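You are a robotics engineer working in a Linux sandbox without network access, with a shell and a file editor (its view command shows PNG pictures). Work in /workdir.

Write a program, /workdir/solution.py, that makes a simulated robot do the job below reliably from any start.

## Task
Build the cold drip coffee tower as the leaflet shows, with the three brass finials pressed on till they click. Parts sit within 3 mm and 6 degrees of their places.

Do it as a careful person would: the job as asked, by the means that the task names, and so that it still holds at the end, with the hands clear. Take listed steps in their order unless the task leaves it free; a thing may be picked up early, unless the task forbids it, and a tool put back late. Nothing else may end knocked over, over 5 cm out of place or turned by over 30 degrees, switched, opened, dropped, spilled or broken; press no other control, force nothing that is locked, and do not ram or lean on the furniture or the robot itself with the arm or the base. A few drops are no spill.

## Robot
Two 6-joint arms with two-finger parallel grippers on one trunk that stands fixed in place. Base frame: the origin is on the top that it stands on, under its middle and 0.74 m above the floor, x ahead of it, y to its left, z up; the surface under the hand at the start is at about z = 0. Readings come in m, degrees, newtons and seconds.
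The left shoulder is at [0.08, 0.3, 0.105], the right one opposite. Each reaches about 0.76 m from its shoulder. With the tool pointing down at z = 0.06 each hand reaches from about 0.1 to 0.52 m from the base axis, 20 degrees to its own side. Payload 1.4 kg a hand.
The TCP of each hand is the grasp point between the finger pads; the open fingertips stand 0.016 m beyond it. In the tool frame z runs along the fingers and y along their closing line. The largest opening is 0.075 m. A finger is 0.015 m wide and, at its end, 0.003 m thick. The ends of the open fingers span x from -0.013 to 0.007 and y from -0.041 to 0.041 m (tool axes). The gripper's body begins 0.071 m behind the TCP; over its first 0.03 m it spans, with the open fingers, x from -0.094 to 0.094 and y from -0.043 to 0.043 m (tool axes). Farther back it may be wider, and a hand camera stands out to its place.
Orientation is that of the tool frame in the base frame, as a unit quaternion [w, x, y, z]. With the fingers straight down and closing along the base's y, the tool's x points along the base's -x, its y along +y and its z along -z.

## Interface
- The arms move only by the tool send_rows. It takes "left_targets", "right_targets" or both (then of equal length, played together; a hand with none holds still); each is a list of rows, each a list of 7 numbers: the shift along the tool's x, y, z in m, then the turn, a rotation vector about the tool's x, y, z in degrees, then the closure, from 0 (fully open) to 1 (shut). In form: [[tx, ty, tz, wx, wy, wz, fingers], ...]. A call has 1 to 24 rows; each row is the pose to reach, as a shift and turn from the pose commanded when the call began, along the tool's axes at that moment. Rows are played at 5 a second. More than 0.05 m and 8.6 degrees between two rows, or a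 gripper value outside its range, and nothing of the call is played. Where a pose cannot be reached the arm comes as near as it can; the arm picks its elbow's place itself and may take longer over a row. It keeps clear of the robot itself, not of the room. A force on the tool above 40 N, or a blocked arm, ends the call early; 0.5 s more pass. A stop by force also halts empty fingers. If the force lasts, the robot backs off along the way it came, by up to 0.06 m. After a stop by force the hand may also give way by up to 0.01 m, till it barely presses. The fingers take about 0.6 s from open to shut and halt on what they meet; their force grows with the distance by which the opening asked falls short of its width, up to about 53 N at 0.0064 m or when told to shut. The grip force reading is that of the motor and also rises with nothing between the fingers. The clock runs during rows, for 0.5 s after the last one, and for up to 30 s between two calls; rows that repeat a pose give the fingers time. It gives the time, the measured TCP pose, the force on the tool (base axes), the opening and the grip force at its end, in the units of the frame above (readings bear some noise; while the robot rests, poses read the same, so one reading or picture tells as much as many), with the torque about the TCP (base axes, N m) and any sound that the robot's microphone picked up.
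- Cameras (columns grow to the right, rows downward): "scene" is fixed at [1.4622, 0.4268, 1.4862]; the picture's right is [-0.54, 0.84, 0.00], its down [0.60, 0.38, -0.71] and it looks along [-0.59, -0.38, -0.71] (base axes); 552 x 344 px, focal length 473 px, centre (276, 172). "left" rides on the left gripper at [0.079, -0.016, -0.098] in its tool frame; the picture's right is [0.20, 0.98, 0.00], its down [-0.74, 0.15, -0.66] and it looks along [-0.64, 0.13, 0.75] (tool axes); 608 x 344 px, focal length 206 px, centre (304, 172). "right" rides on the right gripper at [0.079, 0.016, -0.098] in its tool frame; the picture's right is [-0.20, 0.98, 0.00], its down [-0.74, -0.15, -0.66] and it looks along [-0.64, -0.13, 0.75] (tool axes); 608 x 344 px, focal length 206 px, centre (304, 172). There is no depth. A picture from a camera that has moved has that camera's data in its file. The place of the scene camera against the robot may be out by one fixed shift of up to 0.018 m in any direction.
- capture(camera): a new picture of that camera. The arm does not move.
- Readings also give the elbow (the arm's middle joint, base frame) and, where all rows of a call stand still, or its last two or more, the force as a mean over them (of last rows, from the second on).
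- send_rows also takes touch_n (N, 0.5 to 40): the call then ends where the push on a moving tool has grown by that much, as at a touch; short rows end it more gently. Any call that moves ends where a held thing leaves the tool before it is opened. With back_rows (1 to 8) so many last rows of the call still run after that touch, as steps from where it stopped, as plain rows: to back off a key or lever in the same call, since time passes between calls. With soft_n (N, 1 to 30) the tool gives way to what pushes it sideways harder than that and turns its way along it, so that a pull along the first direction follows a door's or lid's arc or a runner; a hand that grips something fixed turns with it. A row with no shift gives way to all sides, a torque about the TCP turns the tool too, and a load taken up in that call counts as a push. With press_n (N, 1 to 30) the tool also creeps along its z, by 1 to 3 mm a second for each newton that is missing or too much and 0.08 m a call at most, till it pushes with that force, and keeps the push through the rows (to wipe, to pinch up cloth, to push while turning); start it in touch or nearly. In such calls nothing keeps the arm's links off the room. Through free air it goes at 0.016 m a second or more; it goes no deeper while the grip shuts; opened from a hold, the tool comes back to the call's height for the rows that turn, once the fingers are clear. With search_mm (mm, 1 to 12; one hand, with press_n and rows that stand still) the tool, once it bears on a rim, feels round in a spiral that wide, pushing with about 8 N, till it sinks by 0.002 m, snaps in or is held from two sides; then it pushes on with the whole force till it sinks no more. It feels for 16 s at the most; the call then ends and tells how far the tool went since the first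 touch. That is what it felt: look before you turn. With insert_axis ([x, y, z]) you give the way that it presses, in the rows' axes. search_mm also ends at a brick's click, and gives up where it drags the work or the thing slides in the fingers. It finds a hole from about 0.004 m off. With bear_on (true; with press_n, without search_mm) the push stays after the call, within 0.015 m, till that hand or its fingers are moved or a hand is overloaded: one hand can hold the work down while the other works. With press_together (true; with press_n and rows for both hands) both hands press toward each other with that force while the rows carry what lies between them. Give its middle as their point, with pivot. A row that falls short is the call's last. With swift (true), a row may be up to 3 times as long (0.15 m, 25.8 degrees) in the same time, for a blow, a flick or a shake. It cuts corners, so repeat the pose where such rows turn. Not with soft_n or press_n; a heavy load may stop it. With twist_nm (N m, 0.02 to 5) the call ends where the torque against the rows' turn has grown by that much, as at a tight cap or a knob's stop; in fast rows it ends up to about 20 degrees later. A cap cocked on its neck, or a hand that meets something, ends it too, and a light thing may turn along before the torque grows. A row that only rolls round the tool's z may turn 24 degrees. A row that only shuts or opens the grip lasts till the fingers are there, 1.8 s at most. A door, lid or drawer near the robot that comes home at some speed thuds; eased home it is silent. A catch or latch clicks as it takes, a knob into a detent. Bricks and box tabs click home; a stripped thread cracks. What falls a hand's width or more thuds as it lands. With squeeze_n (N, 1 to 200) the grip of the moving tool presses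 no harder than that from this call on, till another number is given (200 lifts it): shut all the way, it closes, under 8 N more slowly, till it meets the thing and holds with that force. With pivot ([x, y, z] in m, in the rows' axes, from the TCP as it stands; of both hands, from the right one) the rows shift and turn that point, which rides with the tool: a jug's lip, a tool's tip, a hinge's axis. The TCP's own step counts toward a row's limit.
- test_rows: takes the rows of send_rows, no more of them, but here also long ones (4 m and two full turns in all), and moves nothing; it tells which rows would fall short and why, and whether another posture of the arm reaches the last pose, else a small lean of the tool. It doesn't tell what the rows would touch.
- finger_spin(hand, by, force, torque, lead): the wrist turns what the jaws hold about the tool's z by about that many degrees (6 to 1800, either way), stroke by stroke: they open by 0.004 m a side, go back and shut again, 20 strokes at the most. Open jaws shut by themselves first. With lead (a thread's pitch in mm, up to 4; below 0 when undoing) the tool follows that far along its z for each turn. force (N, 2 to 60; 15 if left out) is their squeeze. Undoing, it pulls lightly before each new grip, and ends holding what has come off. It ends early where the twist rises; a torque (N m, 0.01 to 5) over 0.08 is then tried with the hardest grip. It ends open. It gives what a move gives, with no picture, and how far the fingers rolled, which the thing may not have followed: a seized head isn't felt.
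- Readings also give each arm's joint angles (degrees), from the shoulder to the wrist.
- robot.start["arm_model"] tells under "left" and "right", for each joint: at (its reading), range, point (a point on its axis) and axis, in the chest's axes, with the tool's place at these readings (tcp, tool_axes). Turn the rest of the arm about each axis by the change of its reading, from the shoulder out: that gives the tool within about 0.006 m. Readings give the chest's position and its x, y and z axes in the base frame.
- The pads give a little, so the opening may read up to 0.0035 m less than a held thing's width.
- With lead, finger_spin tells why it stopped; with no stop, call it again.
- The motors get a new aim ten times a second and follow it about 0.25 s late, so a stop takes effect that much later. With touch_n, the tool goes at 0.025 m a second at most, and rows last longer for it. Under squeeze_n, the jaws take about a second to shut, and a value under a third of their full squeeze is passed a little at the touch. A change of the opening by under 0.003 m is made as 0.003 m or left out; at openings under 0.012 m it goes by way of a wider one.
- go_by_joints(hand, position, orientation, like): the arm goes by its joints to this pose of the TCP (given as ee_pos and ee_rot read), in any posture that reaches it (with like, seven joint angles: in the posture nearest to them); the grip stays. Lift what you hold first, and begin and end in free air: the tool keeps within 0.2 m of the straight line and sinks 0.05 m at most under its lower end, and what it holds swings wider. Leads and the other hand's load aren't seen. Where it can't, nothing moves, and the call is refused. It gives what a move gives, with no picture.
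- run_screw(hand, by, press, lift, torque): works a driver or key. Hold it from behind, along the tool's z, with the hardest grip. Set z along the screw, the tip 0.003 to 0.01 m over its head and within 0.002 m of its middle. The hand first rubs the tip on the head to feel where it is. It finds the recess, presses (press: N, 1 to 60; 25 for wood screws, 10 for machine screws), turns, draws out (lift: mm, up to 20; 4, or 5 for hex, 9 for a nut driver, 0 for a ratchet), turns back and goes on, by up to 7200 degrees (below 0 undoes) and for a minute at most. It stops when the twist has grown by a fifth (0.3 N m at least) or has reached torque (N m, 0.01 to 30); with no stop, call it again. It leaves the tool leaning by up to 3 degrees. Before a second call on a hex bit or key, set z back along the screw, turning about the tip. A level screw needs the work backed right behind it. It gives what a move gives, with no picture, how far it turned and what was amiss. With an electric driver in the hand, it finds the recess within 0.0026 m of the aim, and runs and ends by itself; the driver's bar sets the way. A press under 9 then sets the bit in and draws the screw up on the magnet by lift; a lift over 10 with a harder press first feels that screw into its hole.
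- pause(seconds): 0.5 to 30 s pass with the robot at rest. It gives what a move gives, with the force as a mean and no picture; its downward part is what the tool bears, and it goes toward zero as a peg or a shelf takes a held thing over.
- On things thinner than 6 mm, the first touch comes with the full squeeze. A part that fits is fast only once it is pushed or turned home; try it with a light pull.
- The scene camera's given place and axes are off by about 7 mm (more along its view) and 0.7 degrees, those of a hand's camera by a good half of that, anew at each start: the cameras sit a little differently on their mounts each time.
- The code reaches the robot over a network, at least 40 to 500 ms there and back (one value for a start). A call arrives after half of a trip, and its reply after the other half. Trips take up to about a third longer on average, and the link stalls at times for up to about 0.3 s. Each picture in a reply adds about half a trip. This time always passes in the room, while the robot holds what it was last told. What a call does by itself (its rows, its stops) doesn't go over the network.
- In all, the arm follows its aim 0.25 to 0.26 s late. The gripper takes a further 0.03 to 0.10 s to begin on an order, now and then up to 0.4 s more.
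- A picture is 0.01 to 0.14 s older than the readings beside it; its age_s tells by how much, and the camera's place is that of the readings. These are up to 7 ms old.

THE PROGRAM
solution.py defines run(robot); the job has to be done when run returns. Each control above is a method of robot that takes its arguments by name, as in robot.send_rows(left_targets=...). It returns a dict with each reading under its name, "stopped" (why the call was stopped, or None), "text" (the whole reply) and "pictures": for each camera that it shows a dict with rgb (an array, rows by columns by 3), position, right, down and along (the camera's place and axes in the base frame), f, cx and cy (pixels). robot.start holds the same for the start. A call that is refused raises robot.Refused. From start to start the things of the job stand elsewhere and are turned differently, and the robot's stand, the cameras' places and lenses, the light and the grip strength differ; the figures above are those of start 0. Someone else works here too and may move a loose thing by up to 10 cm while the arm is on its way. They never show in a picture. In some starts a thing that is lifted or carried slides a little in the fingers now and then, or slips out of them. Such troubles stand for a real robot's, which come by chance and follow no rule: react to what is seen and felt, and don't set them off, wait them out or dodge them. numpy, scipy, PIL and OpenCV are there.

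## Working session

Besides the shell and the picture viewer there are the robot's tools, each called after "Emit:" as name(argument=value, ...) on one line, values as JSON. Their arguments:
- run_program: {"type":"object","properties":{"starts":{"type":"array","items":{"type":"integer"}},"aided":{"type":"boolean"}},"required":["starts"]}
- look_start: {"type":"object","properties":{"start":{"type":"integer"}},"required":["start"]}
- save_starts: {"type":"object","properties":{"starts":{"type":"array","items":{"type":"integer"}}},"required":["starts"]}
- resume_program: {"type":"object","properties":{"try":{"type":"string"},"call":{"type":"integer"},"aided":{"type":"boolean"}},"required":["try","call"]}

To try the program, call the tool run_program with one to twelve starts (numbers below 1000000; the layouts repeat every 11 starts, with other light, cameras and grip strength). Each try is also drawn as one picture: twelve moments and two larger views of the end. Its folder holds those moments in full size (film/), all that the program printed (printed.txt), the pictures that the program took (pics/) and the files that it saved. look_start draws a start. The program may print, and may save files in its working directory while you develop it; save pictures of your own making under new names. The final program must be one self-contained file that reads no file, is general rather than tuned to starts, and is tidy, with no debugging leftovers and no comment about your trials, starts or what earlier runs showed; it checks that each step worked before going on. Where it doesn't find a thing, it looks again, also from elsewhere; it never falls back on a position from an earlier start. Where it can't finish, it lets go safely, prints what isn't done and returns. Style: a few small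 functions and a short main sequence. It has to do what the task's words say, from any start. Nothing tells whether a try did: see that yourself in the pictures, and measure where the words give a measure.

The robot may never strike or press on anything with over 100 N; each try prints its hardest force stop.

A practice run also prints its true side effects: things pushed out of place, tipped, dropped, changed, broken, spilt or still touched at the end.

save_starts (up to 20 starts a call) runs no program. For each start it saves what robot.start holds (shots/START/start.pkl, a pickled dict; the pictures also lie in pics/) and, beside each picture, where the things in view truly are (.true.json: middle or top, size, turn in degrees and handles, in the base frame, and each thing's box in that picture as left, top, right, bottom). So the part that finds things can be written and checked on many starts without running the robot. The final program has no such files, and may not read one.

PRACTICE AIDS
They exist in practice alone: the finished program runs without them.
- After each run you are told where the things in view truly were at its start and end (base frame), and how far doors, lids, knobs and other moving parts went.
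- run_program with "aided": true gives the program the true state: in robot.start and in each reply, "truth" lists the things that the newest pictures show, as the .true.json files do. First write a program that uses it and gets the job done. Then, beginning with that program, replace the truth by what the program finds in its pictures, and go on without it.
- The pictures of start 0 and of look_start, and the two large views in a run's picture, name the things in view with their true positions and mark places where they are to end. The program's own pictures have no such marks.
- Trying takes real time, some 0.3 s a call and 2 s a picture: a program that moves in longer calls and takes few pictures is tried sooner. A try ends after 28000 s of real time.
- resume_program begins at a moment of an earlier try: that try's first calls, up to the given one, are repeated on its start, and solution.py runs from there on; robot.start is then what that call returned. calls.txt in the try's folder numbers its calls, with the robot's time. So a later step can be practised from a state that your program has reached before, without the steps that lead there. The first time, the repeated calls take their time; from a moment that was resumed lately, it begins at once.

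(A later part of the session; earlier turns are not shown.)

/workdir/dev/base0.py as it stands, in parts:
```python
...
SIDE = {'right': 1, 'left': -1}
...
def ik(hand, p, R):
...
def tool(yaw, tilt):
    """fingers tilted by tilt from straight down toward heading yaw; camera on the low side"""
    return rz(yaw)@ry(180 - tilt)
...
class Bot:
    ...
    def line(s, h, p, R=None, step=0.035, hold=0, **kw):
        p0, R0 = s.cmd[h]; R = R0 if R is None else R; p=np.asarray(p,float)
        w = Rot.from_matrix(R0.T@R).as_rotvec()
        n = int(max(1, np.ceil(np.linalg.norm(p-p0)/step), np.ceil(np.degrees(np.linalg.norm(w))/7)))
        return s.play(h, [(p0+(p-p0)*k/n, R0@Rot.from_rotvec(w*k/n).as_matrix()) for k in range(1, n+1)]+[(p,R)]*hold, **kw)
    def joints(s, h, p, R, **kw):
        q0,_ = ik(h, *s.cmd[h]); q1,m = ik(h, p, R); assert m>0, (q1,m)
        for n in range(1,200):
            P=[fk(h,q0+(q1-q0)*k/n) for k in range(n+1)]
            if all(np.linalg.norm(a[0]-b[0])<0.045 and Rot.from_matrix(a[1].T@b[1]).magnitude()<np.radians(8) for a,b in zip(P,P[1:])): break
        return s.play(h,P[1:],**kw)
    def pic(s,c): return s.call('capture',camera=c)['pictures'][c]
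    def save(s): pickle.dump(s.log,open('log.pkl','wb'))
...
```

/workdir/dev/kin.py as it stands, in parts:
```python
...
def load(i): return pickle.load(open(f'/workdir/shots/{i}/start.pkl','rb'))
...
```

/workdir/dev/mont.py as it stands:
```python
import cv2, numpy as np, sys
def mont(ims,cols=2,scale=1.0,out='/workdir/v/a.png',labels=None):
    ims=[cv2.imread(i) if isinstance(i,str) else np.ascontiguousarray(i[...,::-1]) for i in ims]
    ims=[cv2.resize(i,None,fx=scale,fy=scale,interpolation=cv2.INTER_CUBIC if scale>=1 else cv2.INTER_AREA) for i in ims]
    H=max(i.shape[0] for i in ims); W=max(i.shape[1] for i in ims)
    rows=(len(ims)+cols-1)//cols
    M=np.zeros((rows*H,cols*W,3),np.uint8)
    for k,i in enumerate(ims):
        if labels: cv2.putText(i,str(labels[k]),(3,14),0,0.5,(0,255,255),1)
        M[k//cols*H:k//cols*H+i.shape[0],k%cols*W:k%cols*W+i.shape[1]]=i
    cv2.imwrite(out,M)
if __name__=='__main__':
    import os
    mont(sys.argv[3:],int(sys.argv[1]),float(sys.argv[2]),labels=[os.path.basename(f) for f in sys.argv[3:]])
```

View /workdir/v/a.png

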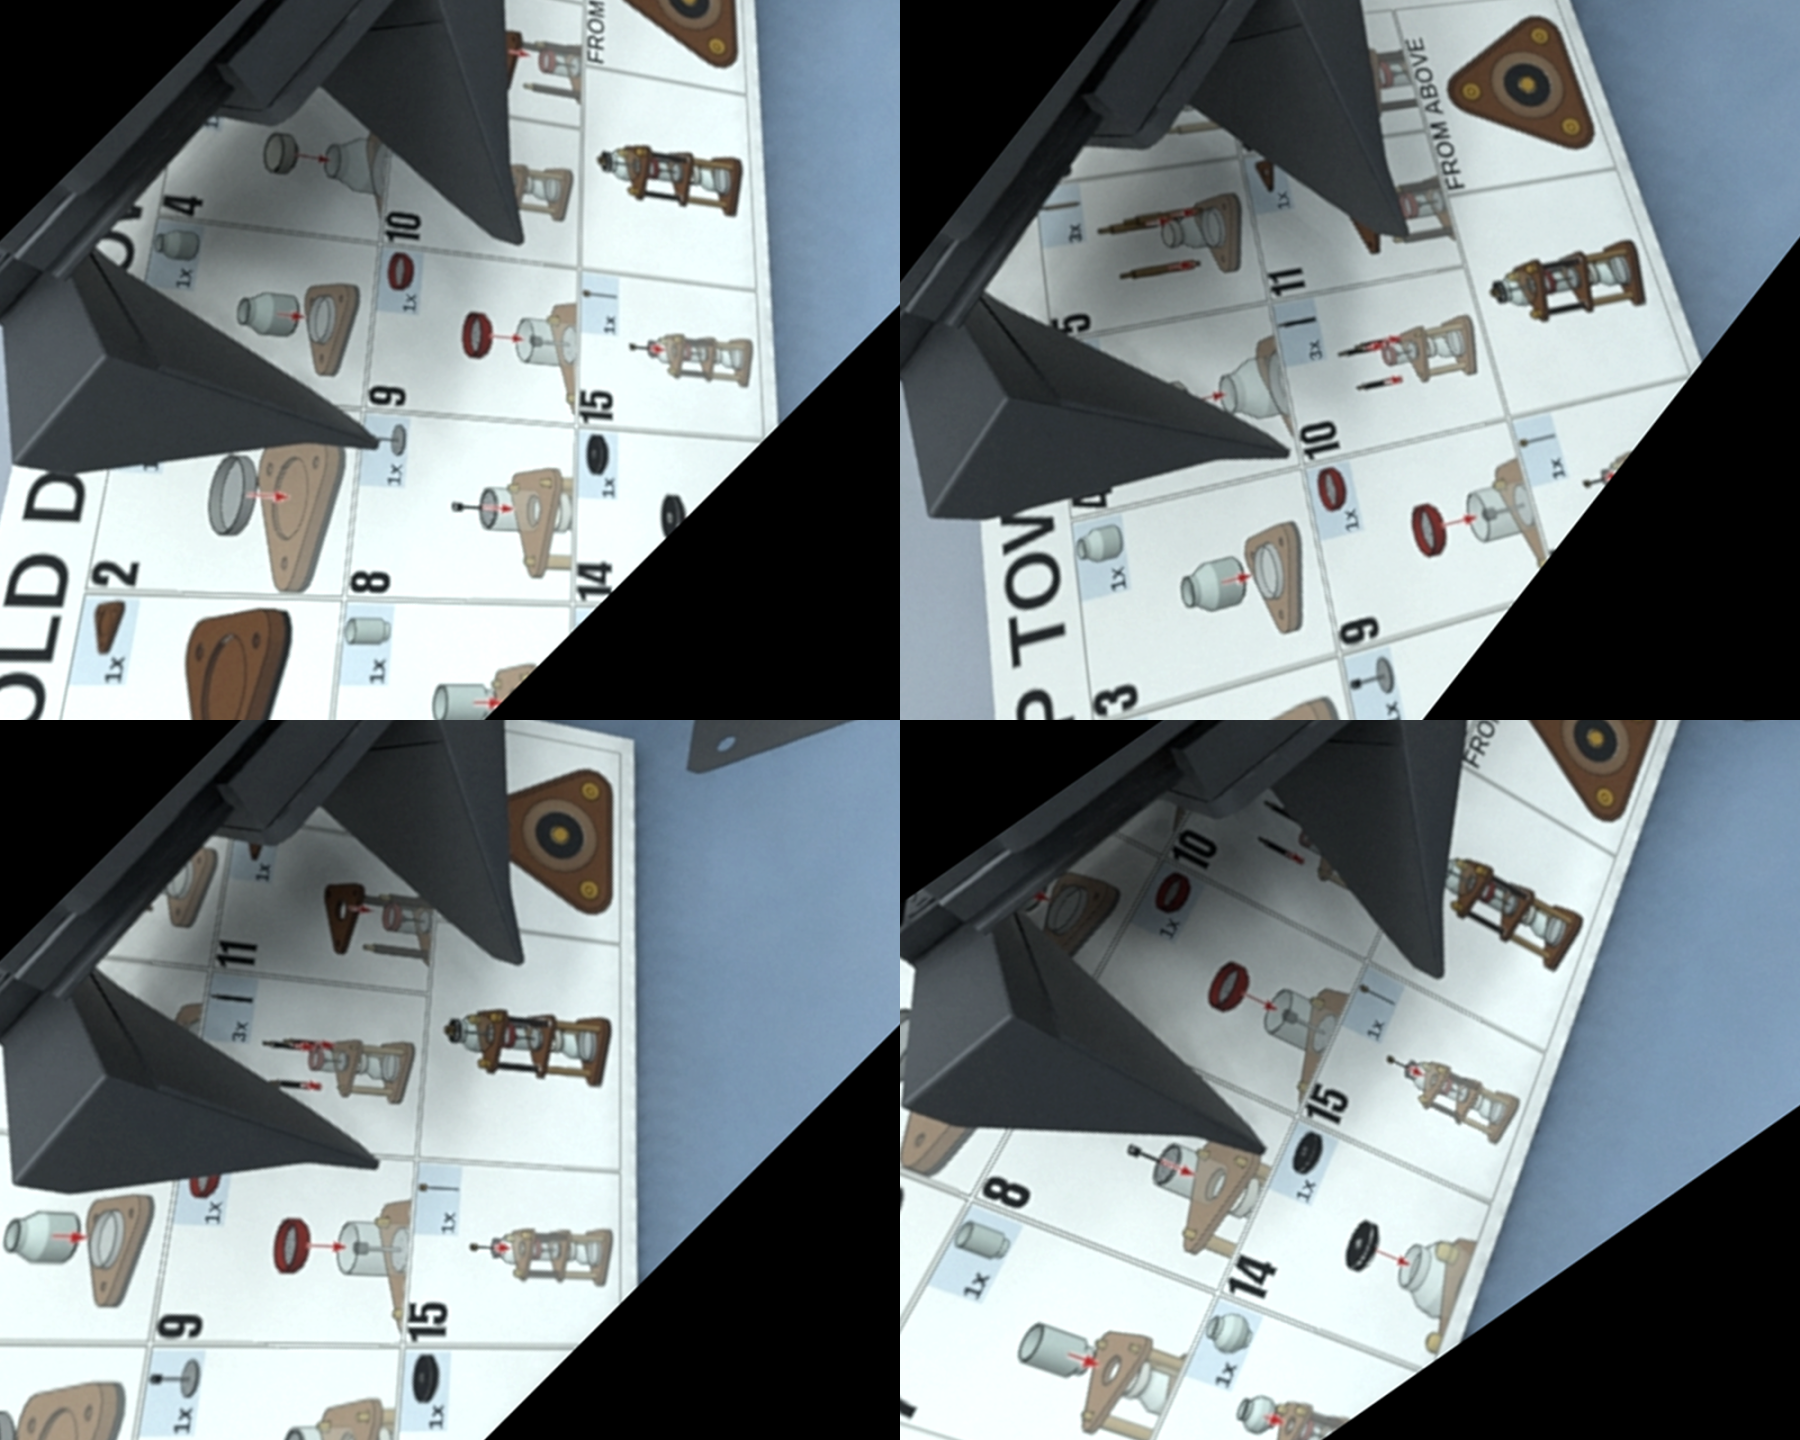

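View /workdir/v/b.png

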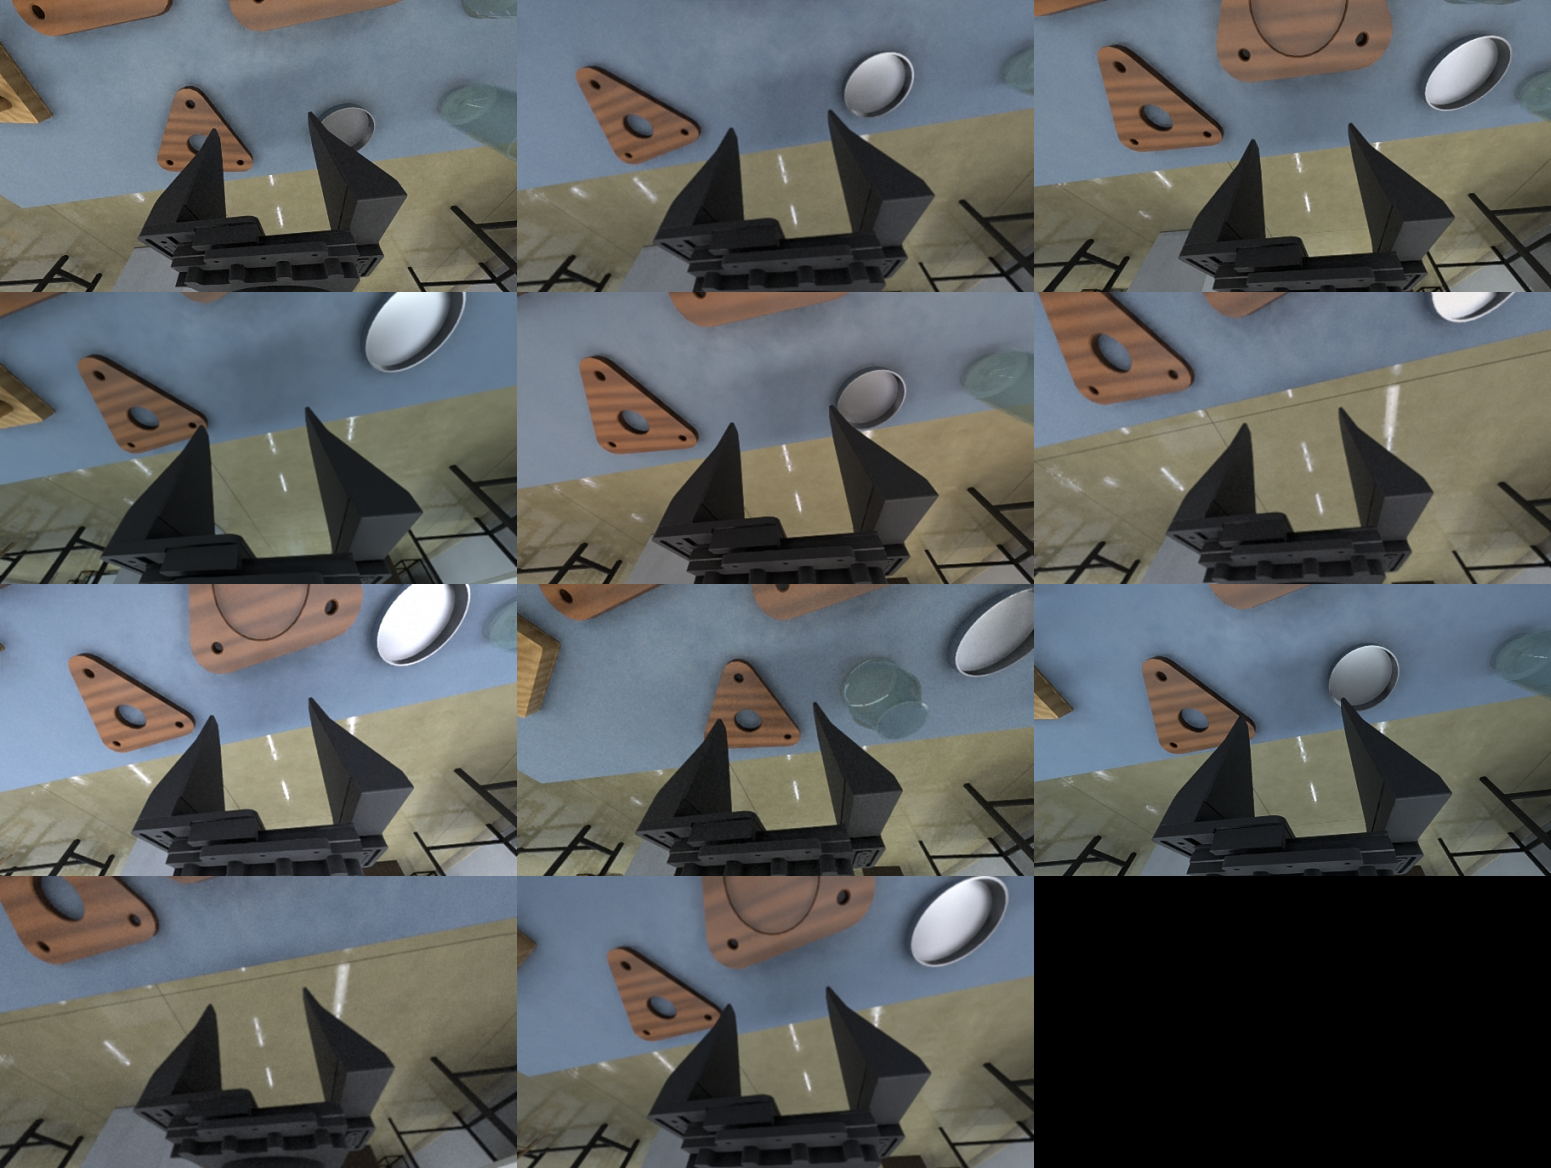

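```bash
cd /workdir; cat > dev/e2.py <<'EOF'
def head(p,h='right'): return np.degrees(np.arctan2(p[1]+0.3*SIDE[h],p[0]-0.06))
def run(robot):
    b=Bot(robot); h='right'
    T={}
    for t in robot.start['truth']['things'] if isinstance(robot.start['truth'],dict) else robot.start['truth']:
        T.setdefault(t['name'],[]).append(np.array(t['centre']))
    T['globe lid']=[np.array([0.22,0.16,0.01])]
    b.line(h,[0.38,-0.3,0.2],tool(0,15))
    def shot(p,yaw,tilt):
        R=tool(yaw,tilt); q,m=ik(h,p,R)
        if m<1: print('skip',p,yaw,tilt,m); return
        r=b.joints(h,np.array(p),R); b.pic(h)
    B=T['tower base'][0]
    for dz,tilt,dy in [(0.13,0,0),(0.08,0,0),(0.08,0,40),(0.08,0,-40),(0.13,-15,80),(0.13,-15,-80),(0.13,20,0)]:
        shot(B+[0.0,0,dz],head(B)+dy,tilt)
    for S in T['tower shelf']:
        for dz,tilt,dy in [(0.16,0,0),(0.07,0,0),(0.07,0,50),(0.16,0,-20)]:
            shot(S+[0.0,0,dz],head(S)+dy,tilt)
    shot(B+[0,0,0.2],0,10)
    for n,z,tilt in [('drip dish',0.05,0),('drip dish',0.08,30),('white funnel',0.15,0),('white funnel',0.05,0),('white funnel',0.15,0),('red spreader',0.15,0),('red spreader',0.04,0),('red spreader',0.05,30),('red spreader',0.15,0),('globe lid',0.14,25),('globe lid',0.04,25),('globe lid',0.17,25),('steel filter',0.17,20),('steel filter',0.09,20),('steel filter',0.17,20),('small carafe',0.13,0),('small carafe',0.12,30),('coffee cylinder',0.13,15),('coffee cylinder',0.13,35),('water globe',0.17,50),('water globe',0.13,50)]:
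        P=T[n][0]; shot([P[0],P[1],z],head(P),tilt)
    shot([0.25,-0.3,0.25],0,30)
    P=T['pale post'][1]
    for d,z,tilt,dy in [(0.0,0.23,15,0),(0.0,0.21,40,0),(0.05,0.16,40,0),(0.05,0.12,45,0),(0.05,0.10,40,-20),(0.05,0.22,40,0),(-0.09,0.22,10,0),(-0.11,0.2,10,70)]:
        a=np.radians(head(P)); shot([P[0]-d*np.cos(a),P[1]-d*np.sin(a),z],head(P)+dy,tilt)
    b.save()
EOF
cat dev/base0.py dev/e2.py > solution.py
```

```text
(no output)
```

Emit:
run_program(starts=[0], aided=true)

```text
start 0: the program ran to its end; ended at 72 s after 77 calls; force stops 1, the hardest at 40 N; side effects: none; picture: runs/004_start0/film.png
truly, at the start (base frame, m): tower base middle [0.26, -0.222, 0.012], turned 88.0 degrees; drip dish middle [0.482, -0.194, 0.008], turned 124.0 degrees; small carafe middle [0.336, -0.058, 0.044], turned 60.0 degrees; white funnel middle [0.221, -0.066, 0.012], turned 111.0 degrees; pale post middle [0.345, -0.621, 0.091], turned 77.0 degrees; dark post middle [0.334, -0.67, 0.091], turned 77.0 degrees; pale post middle [0.297, -0.61, 0.091], turned 77.0 degrees; dark post middle [0.285, -0.659, 0.091], turned 77.0 degrees; pale post middle [0.248, -0.599, 0.091], turned 77.0 degrees; dark post middle [0.237, -0.647, 0.091], turned 77.0 degrees; tower shelf middle [0.448, -0.403, 0.006], turned 79.0 degrees; tower shelf middle [0.228, -0.442, 0.006], turned 87.0 degrees; coffee cylinder middle [0.463, -0.049, 0.048], turned 75.0 degrees; steel filter middle [0.334, 0.062, 0.031], turned 105.0 degrees; red spreader middle [0.189, 0.04, 0.01], turned 107.0 degrees; water globe middle [0.433, 0.149, 0.049], turned 73.0 degrees
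truly, at the end (base frame, m): tower base middle [0.26, -0.222, 0.012], turned 88.0 degrees; drip dish middle [0.482, -0.194, 0.008], turned 124.0 degrees; small carafe middle [0.299, -0.055, 0.044], turned 31.0 degrees; white funnel middle [0.221, -0.066, 0.012], turned 111.0 degrees; pale post middle [0.345, -0.621, 0.091], turned 77.0 degrees; dark post middle [0.334, -0.67, 0.091], turned 77.0 degrees; pale post middle [0.297, -0.61, 0.091], turned 77.0 degrees; dark post middle [0.285, -0.659, 0.091], turned 77.0 degrees; pale post middle [0.238, -0.604, 0.091], turned 77.0 degrees; dark post middle [0.237, -0.647, 0.091], turned 77.0 degrees; tower shelf middle [0.448, -0.403, 0.006], turned 79.0 degrees; tower shelf middle [0.228, -0.442, 0.006], turned 87.0 degrees; coffee cylinder middle [0.469, -0.053, 0.048], turned 86.0 degrees; steel filter middle [0.334, 0.062, 0.031], turned 105.0 degrees; red spreader middle [0.189, 0.041, 0.01], turned 107.0 degrees; water globe middle [0.435, 0.135, 0.049], turned 88.0 degrees
skip [ 0.448 -0.403  0.166] -14.867060585082257 0 -999
skip [ 0.448 -0.403  0.166] -34.86706058508226 0 -999
skip [ 0.26  -0.222  0.212] 0 10 0.15128916175220297
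STOP stopped in row 3 (right hand): the force on the tool passed its limit at 40 N (the readings are from after the stop); the commanded pose is now the measured one
skip [np.float64(0.189), np.float64(0.04), 0.15] 69.22266545454757 0 -2.9126253364059096
skip [np.float64(0.189), np.float64(0.04), 0.15] 69.22266545454757 0 -2.9126253364059096
skip [np.float64(0.297), np.float64(-0.61), 0.23] -52.60150431688976 15 -9.60648742807821
skip [np.float64(0.35166194837401377), np.float64(-0.6814987510377395), 0.22] -52.60150431688976 10 -999
skip [np.float64(0.36380904801268343), np.float64(-0.6973873623794594), 0.2] 17.39849568311024 10 -999
```

```bash
cd /workdir; F=($(ls runs/004_start0/pics/0*_right.png | tail -n +2)); echo ${#F[@]}; python3 dev/mont.py 3 1 ${F[@]:0:15}; cp v/a.png v/b.png;  python3 dev/mont.py 3 1 ${F[@]:15:12}; cp v/a.png v/c.png; python3 dev/mont.py 3 1 ${F[@]:27}
```

```text
38
```

View /workdir/v/b.png

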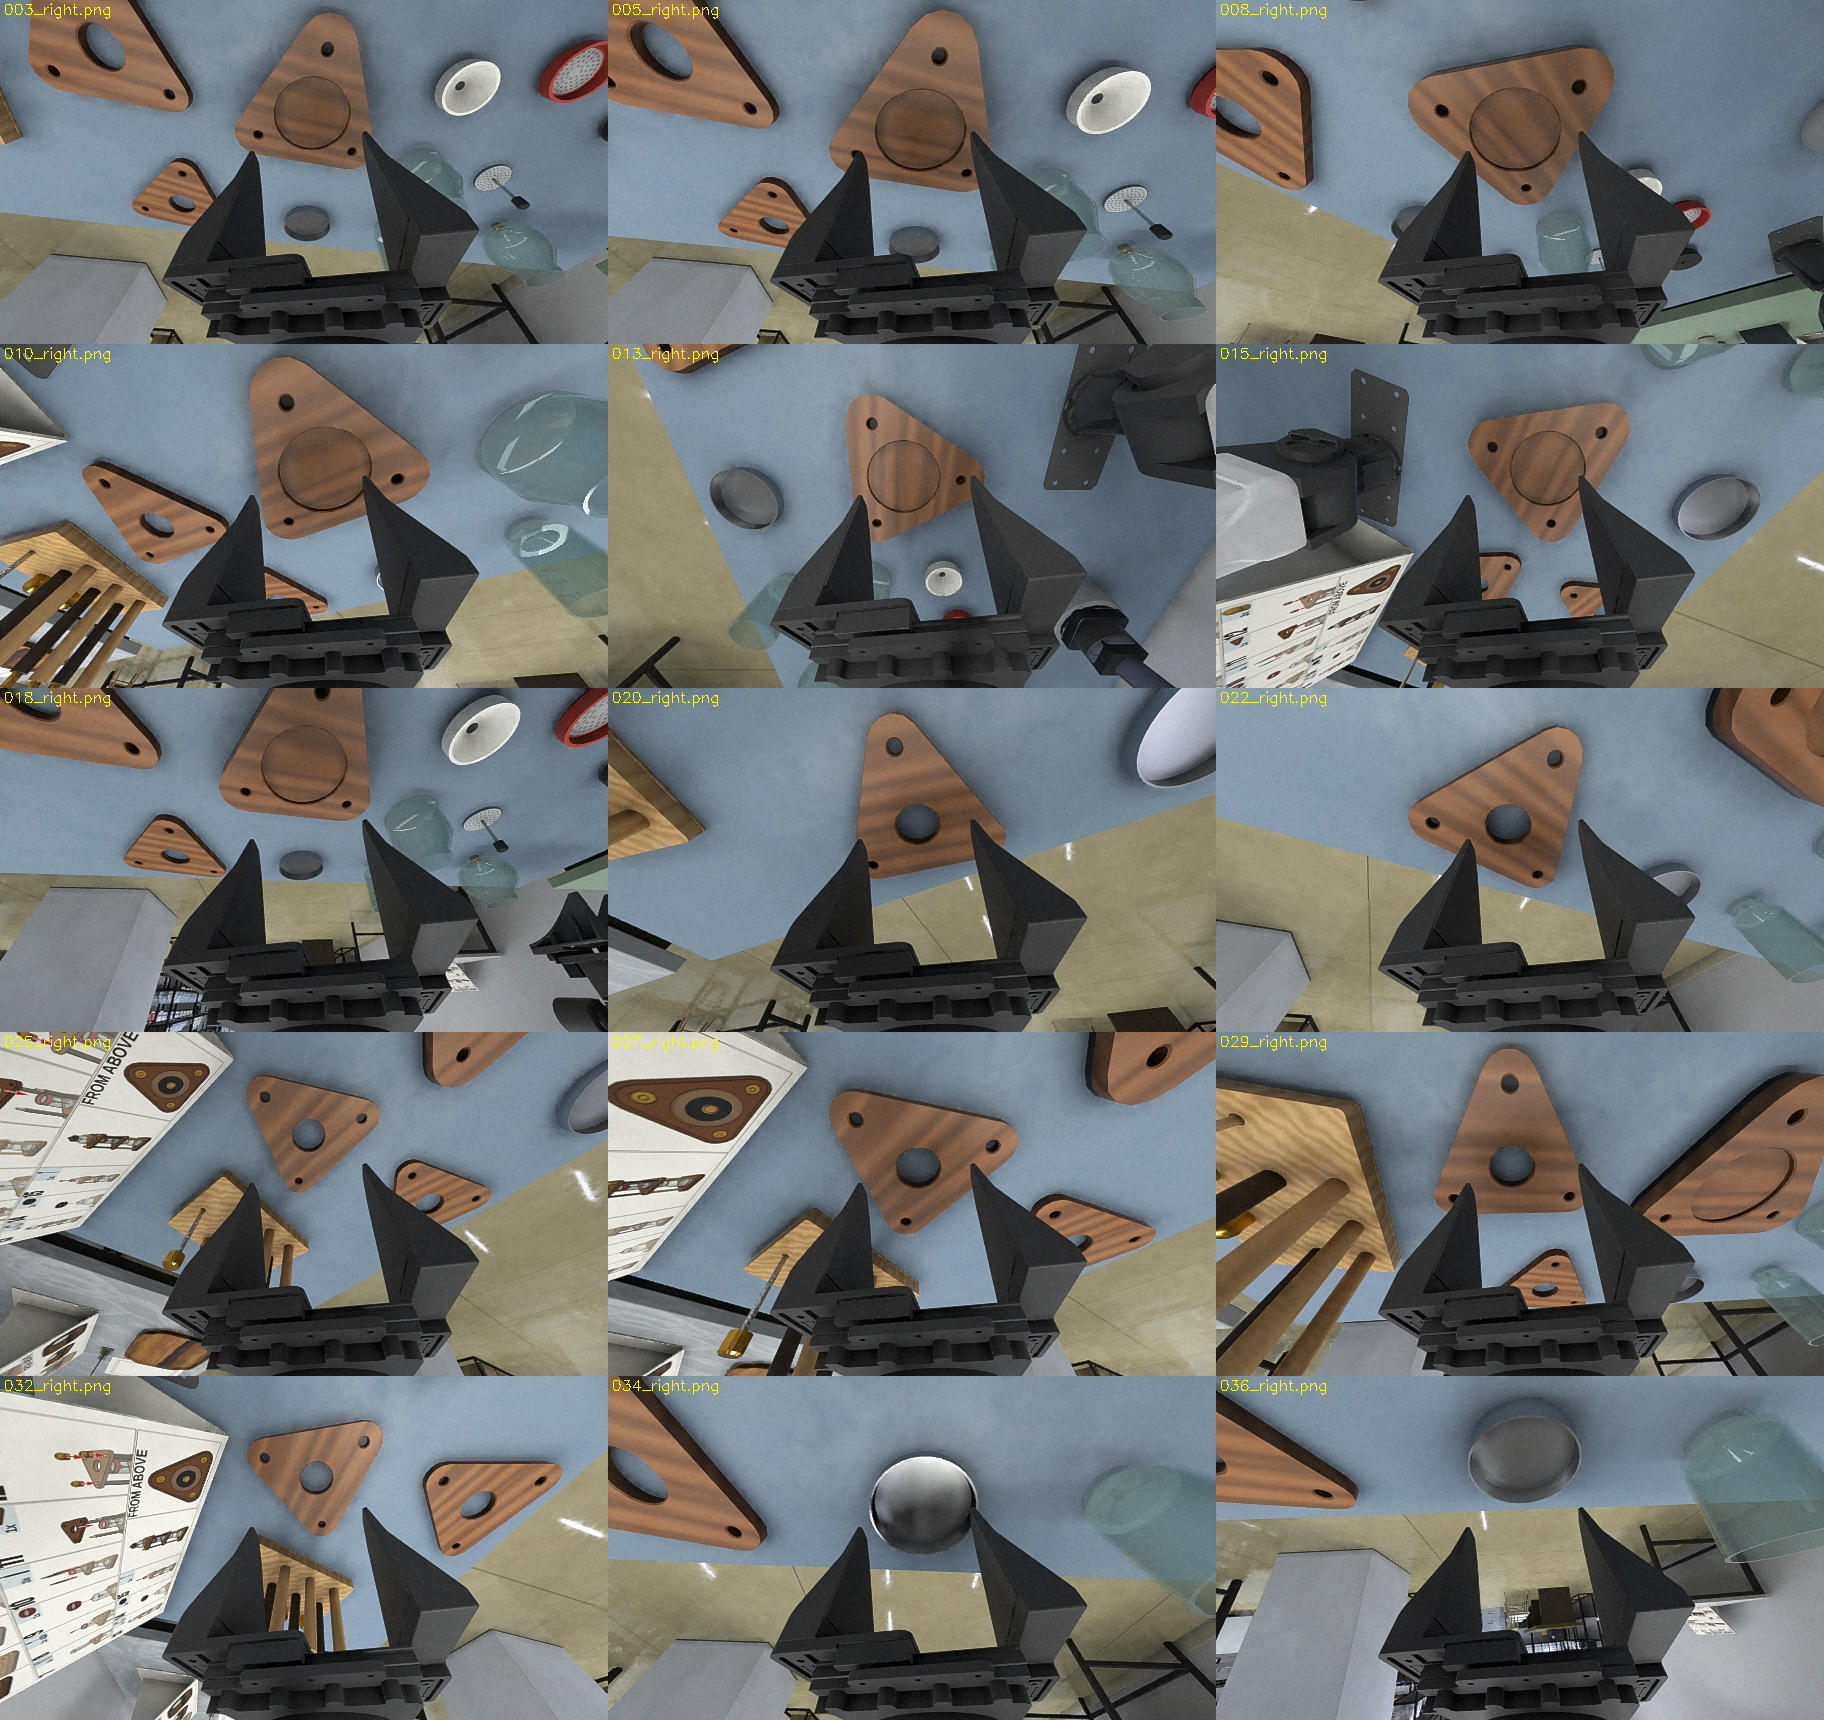

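View /workdir/v/c.png

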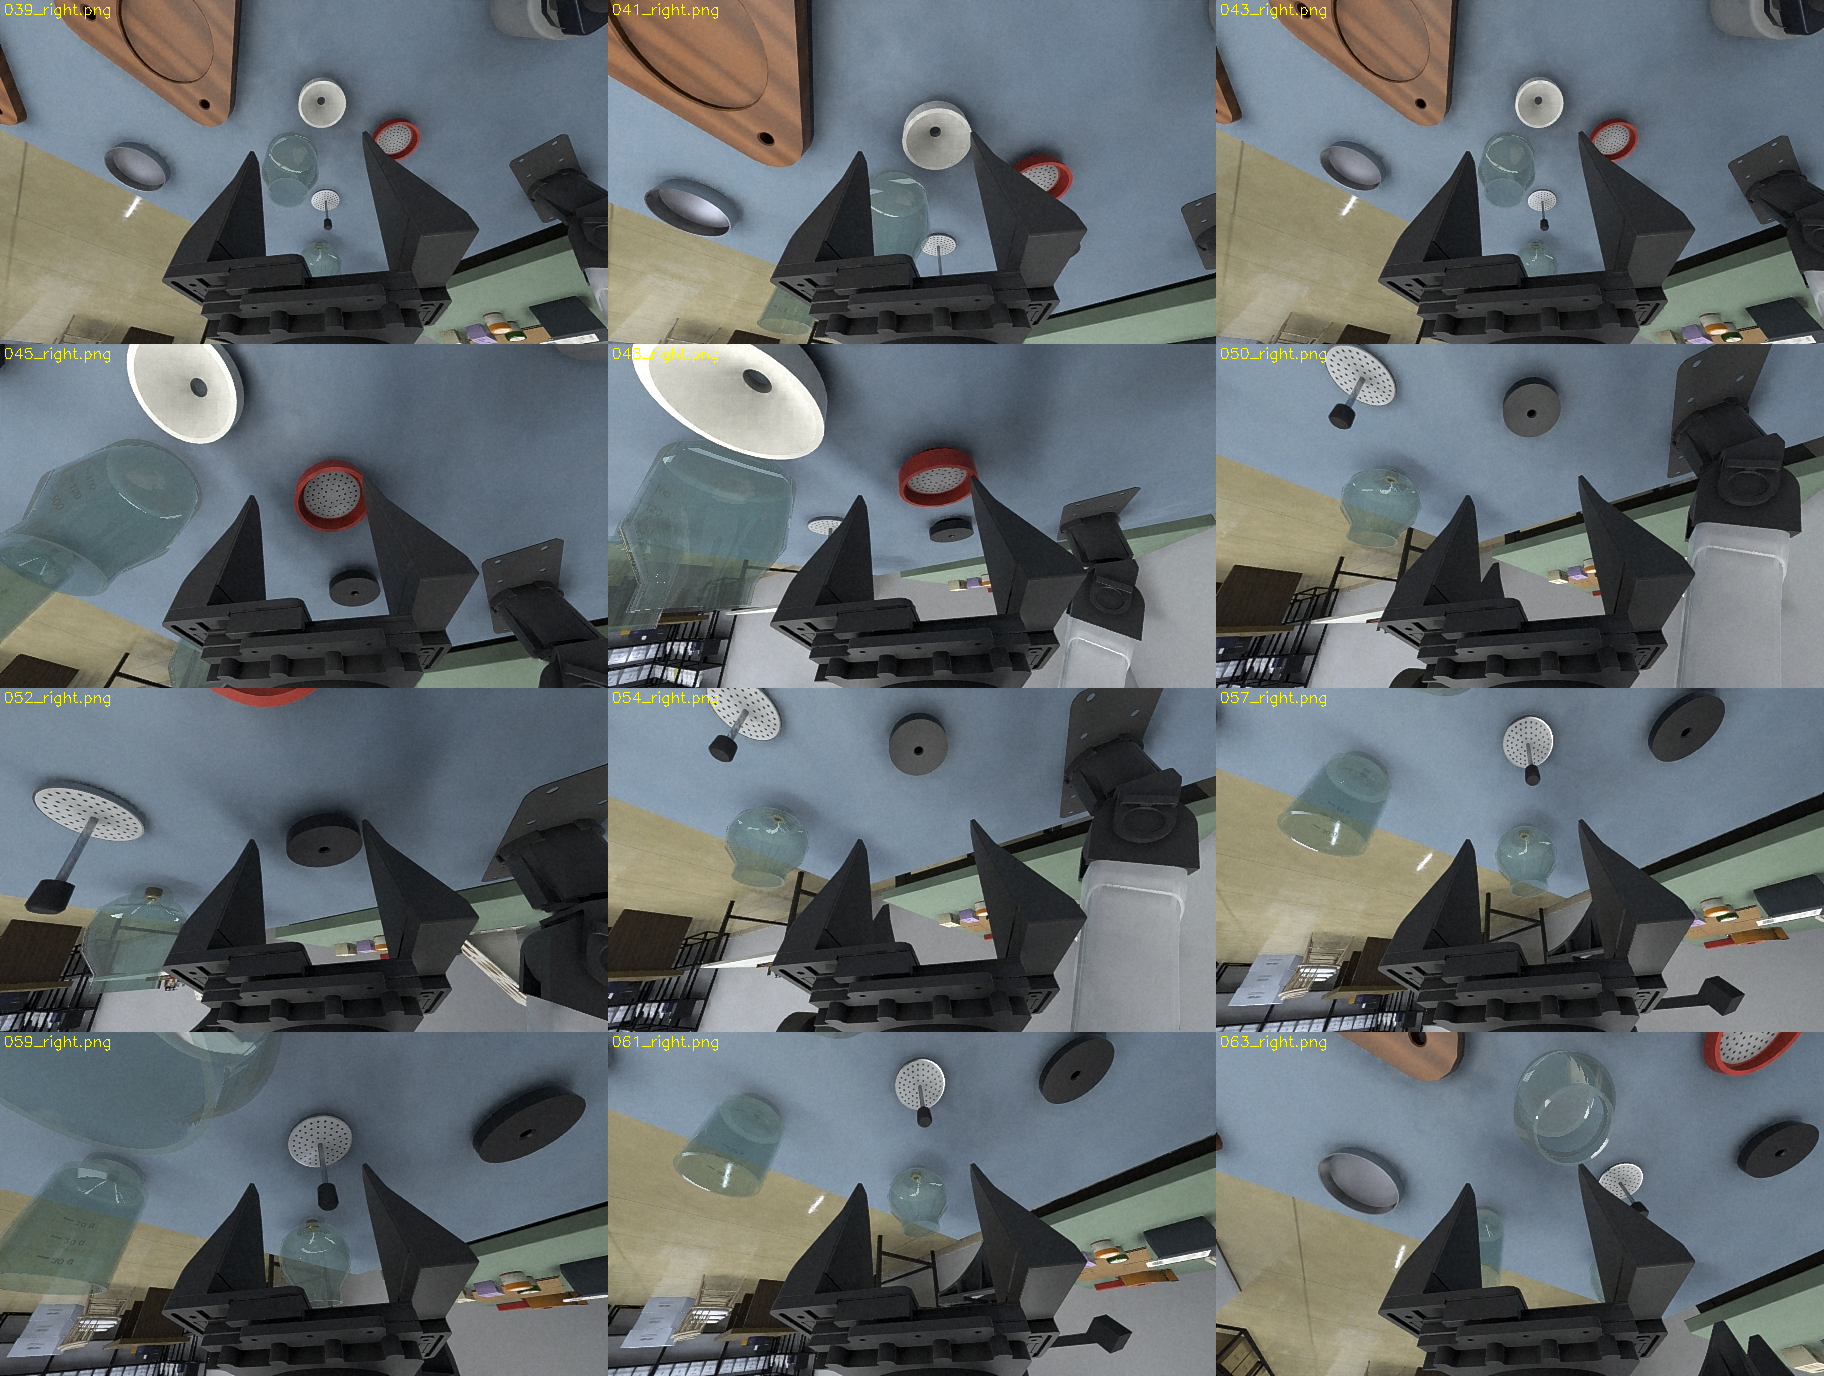

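View /workdir/v/a.png

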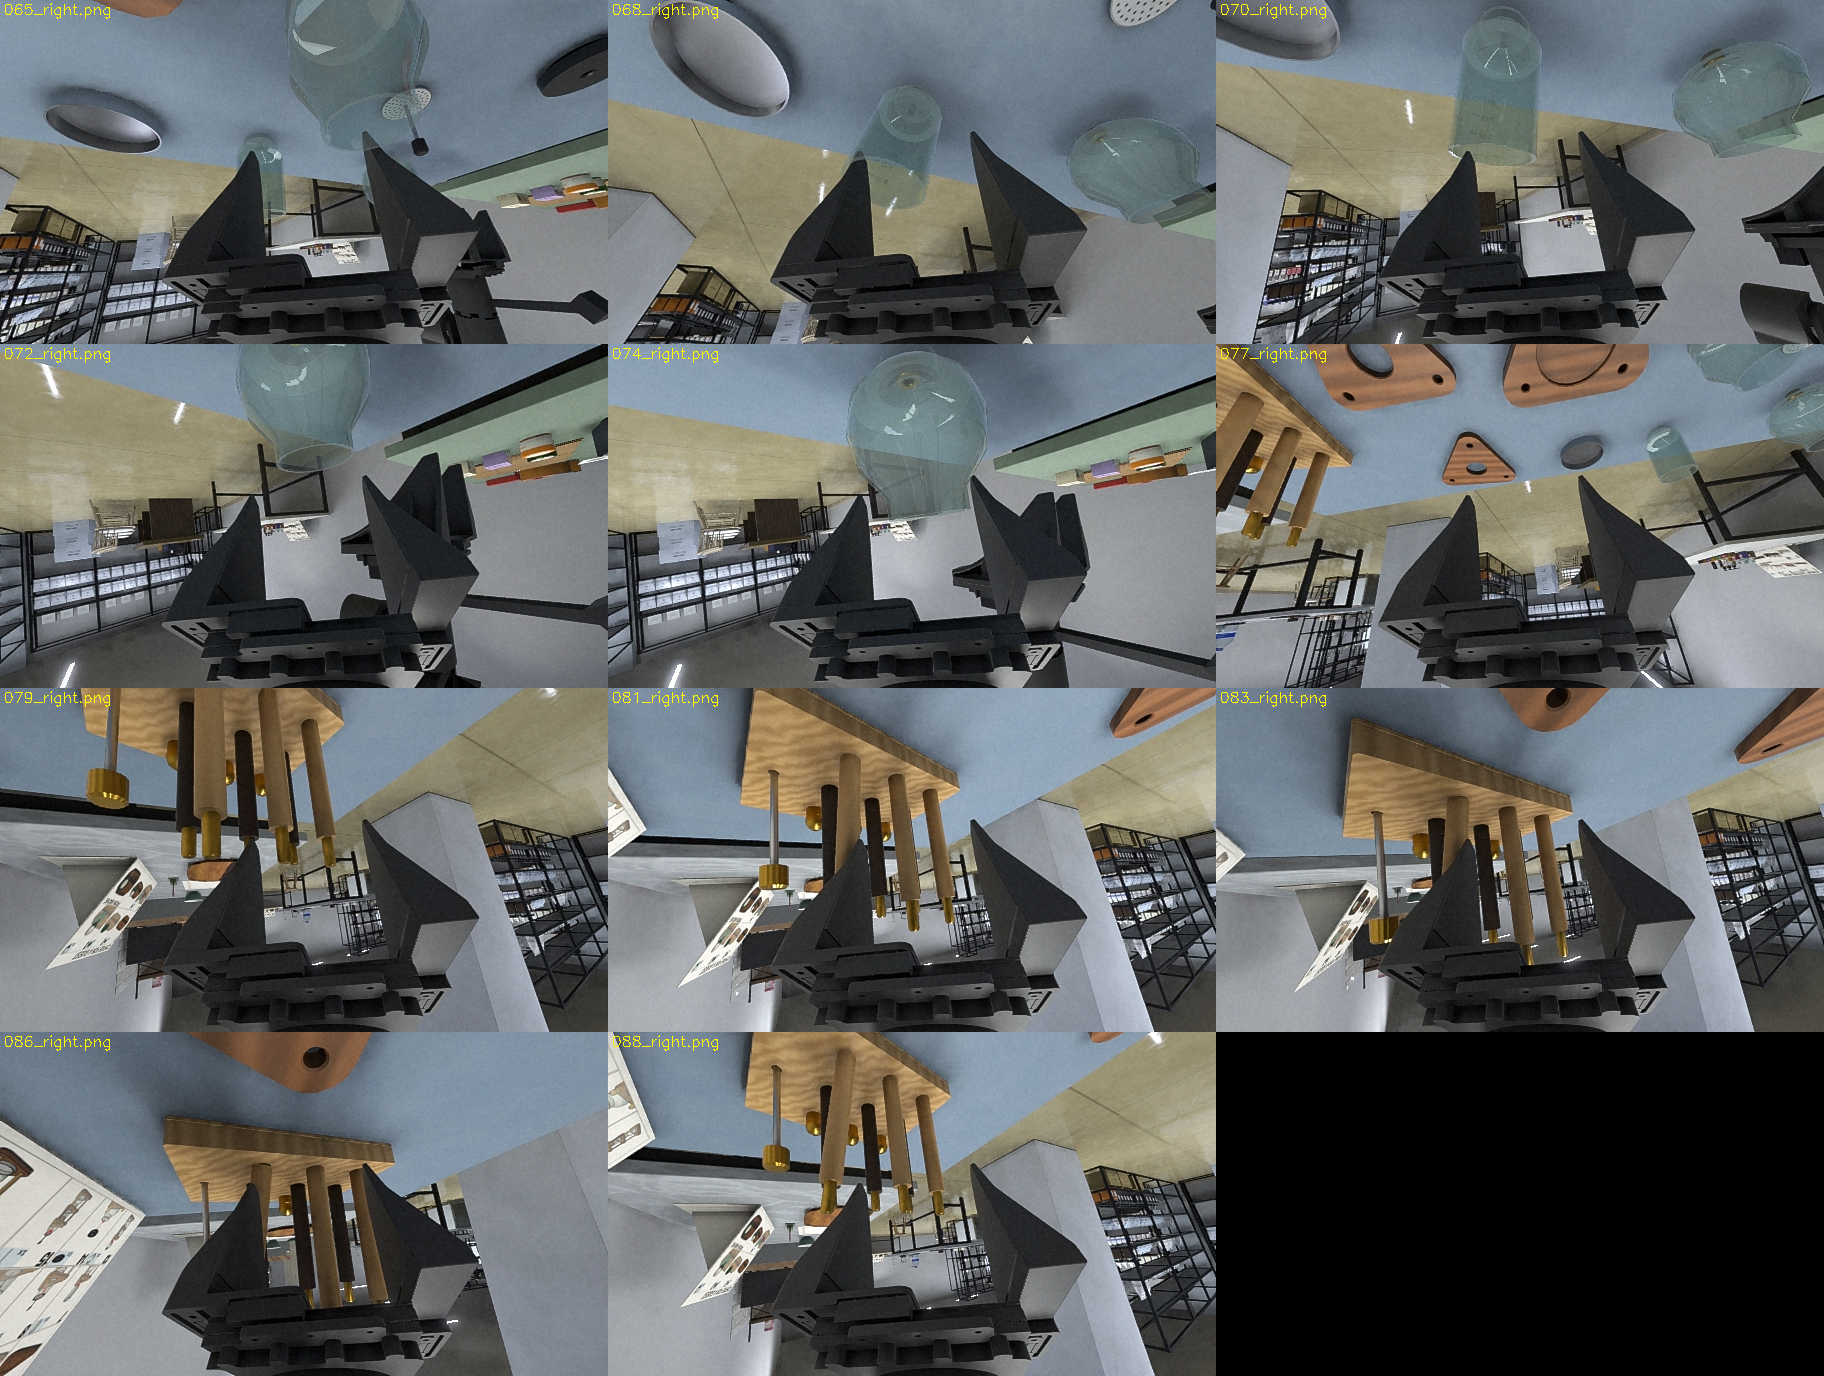

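```bash
cd /workdir; python3 -c "
import sys; sys.path.insert(0,'dev')
from base0 import *
import cv2
from mont import mont
L=pickle.load(open('runs/004_start0/log.pkl','rb'))
last={}
k=0
for i,e in enumerate(L):
    r=e[2]
    if e[0]=='capture':
        T=r['truth']; T=T['things'] if isinstance(T,dict) else T
        for t in T:
            key=(t['name'],round(t['centre'][0]*20) if 'post' in t['name'] or 'fin' in t['name'] or 'shelf' in t['name'] else 0)
            v=(t['centre'],t['tilt'])
            if last.get(key)!=v: print(i,t['name'],t['centre'],t['size'],t['yaw'],t['tilt'],t['foot_top_z'],{a:b for a,b in t.items() if a not in ('name','centre','size','yaw','tilt','foot_top_z','box')}); last[key]=v
print(L[2][2].keys(), L[2][2]['text'])
P='runs/004_start0/pics/%03d_right.png'
def c(n,x0,y0,w,h,s): return cv2.resize(cv2.imread(P%n)[y0:y0+h,x0:x0+w],None,fx=s,fy=s,interpolation=cv2.INTER_CUBIC)[...,::-1]
mont([c(10,230,0,220,200,4),c(79,70,0,290,190,3),c(81,110,0,290,260,3),c(29,0,30,290,260,3)],2,1)
"; python3 dev/mont.py 3 1 runs/004_start0/film/0[3-8]*; mv v/a.png v/b.png; python3 -c "
import sys; sys.path.insert(0,'dev')
import cv2
from mont import mont
P='runs/004_start0/pics/%03d_right.png'
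def c(n,x0,y0,w,h,s): return cv2.resize(cv2.imread(P%n)[y0:y0+h,x0:x0+w],None,fx=s,fy=s,interpolation=cv2.INTER_CUBIC)[...,::-1]
mont([c(10,230,0,220,200,4),c(79,70,0,290,190,3),c(81,110,0,290,260,3),c(29,0,30,290,260,3)],2,1)
"
```

```text
3 tower base [0.26, -0.222, 0.012] [0.173, 0.157, 0.024] 88.0 0 [0.0, 0.024] {}
3 drip dish [0.482, -0.194, 0.008] [0.081, 0.081, 0.016] 124.0 0 [0.0, 0.016] {}
3 small carafe [0.336, -0.058, 0.044] [0.07, 0.07, 0.088] 60.0 0 [0.0, 0.088] {}
3 white funnel [0.221, -0.066, 0.012] [0.052, 0.052, 0.024] 111.0 0 [0.0, 0.024] {}
3 pale post [0.345, -0.621, 0.091] [0.018, 0.018, 0.165] 77.0 0 [0.008, 0.173] {}
3 dark post [0.334, -0.67, 0.091] [0.018, 0.018, 0.137] 77.0 0 [0.022, 0.159] {}
3 pale post [0.297, -0.61, 0.091] [0.018, 0.018, 0.165] 77.0 0 [0.008, 0.173] {}
3 dark post [0.285, -0.659, 0.091] [0.018, 0.018, 0.137] 77.0 0 [0.022, 0.159] {}
3 pale post [0.248, -0.599, 0.091] [0.018, 0.018, 0.165] 77.0 0 [0.008, 0.173] {}
3 dark post [0.237, -0.647, 0.091] [0.018, 0.018, 0.137] 77.0 0 [0.022, 0.159] {}
3 tower shelf [0.448, -0.403, 0.006] [0.16, 0.144, 0.012] 79.0 0 [0.0, 0.012] {}
3 tower shelf [0.228, -0.442, 0.006] [0.16, 0.144, 0.012] 87.0 0 [0.0, 0.012] {}
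3 coffee cylinder [0.463, -0.049, 0.048] [0.056, 0.056, 0.095] 75.0 0 [0.0, 0.095] {}
3 steel filter [0.334, 0.062, 0.031] [0.049, 0.049, 0.062] 105.0 0 [0.0, 0.062] {}
3 red spreader [0.189, 0.04, 0.01] [0.056, 0.056, 0.019] 107.0 0 [0.0, 0.019] {}
3 water globe [0.433, 0.149, 0.049] [0.083, 0.083, 0.098] 73.0 0 [0.0, 0.098] {}
33 small carafe [0.303, -0.041, 0.044] [0.07, 0.07, 0.088] 37.0 0 [0.0, 0.088] {}
41 red spreader [0.189, 0.041, 0.01] [0.056, 0.056, 0.019] 107.0 0 [0.0, 0.019] {}
55 small carafe [0.3, -0.054, 0.044] [0.07, 0.07, 0.088] 32.0 0 [0.0, 0.088] {}
57 small carafe [0.299, -0.054, 0.044] [0.07, 0.07, 0.088] 31.0 0 [0.0, 0.088] {}
59 small carafe [0.299, -0.055, 0.044] [0.07, 0.07, 0.088] 31.0 0 [0.0, 0.088] {}
59 coffee cylinder [0.472, -0.06, 0.051] [0.056, 0.056, 0.095] 78.0 14 [-0.005, 0.106] {}
61 coffee cylinder [0.475, -0.057, 0.05] [0.056, 0.056, 0.095] 80.0 12 [-0.004, 0.105] {}
63 coffee cylinder [0.47, -0.053, 0.048] [0.056, 0.056, 0.095] 86.0 1 [0.0, 0.096] {}
65 coffee cylinder [0.469, -0.053, 0.048] [0.056, 0.056, 0.095] 86.0 0 [0.0, 0.095] {}
67 water globe [0.435, 0.135, 0.049] [0.083, 0.083, 0.098] 88.0 0 [0.0, 0.098] {}
71 pale post [0.243, -0.6, 0.091] [0.018, 0.018, 0.165] 77.0 4 [0.008, 0.174] {}
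73 pale post [0.238, -0.604, 0.091] [0.018, 0.018, 0.165] 76.0 8 [0.008, 0.175] {}
75 pale post [0.236, -0.605, 0.091] [0.018, 0.018, 0.165] 77.0 10 [0.008, 0.174] {}
77 pale post [0.238, -0.604, 0.091] [0.018, 0.018, 0.165] 77.0 9 [0.008, 0.175] {}
dict_keys(['stopped', 'text', 'time_s', 'left_ee_pos', 'left_ee_rot', 'left_ft_force', 'left_ft_torque', 'left_opening', 'left_grip_force', 'left_joint angles', 'left_elbow', 'right_ee_pos', 'right_ee_rot', 'right_ft_force', 'right_ft_torque', 'right_opening', 'right_grip_force', 'right_joint angles', 'right_elbow', "right joints allow a turn about the tool's z of", 'chest position', 'chest axes', 'truth', 'pictures']) time_s: 2.5
left_ee_pos: [0.3968, 0.2969, 0.1072]
left_ee_rot: [-0.011, 0.0, 1.0, -0.002]
left_ft_force: [1.8, -0.2, 0.1]
left_ft_torque: [-0.01, 0.01, 0.03]
left_opening: 0.075
left_grip_force: 0.0
left_joint angles: [0.4, 25.6, 0.0, 77.4, 78.3, 89.8, 0.4]
left_elbow: [0.1941, 0.2991, 0.343]
right_ee_pos: [0.2602, -0.2228, 0.139]
right_ee_rot: [-0.003, -0.183, 0.983, -0.001]
right_ft_force: [3.4, 0.1, 1.3]
right_ft_torque: [0.04, 0.05, -0.02]
right_opening: 0.075
right_grip_force: 0.1
right_joint angles: [21.1, -2.6, 0.0, 104.0, 78.9, 90.0, 0.0]
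right_elbow: [0.068, -0.297, 0.3691]
right joints allow a turn about the tool's z of: [120.0, -120.0]
chest position: [0.0, -0.0002, 0.105]
chest axes: [[1.0, 0.0, 0.0], [0.0, 1.0, 0.0], [0.0, 0.0, 1.0]]
```

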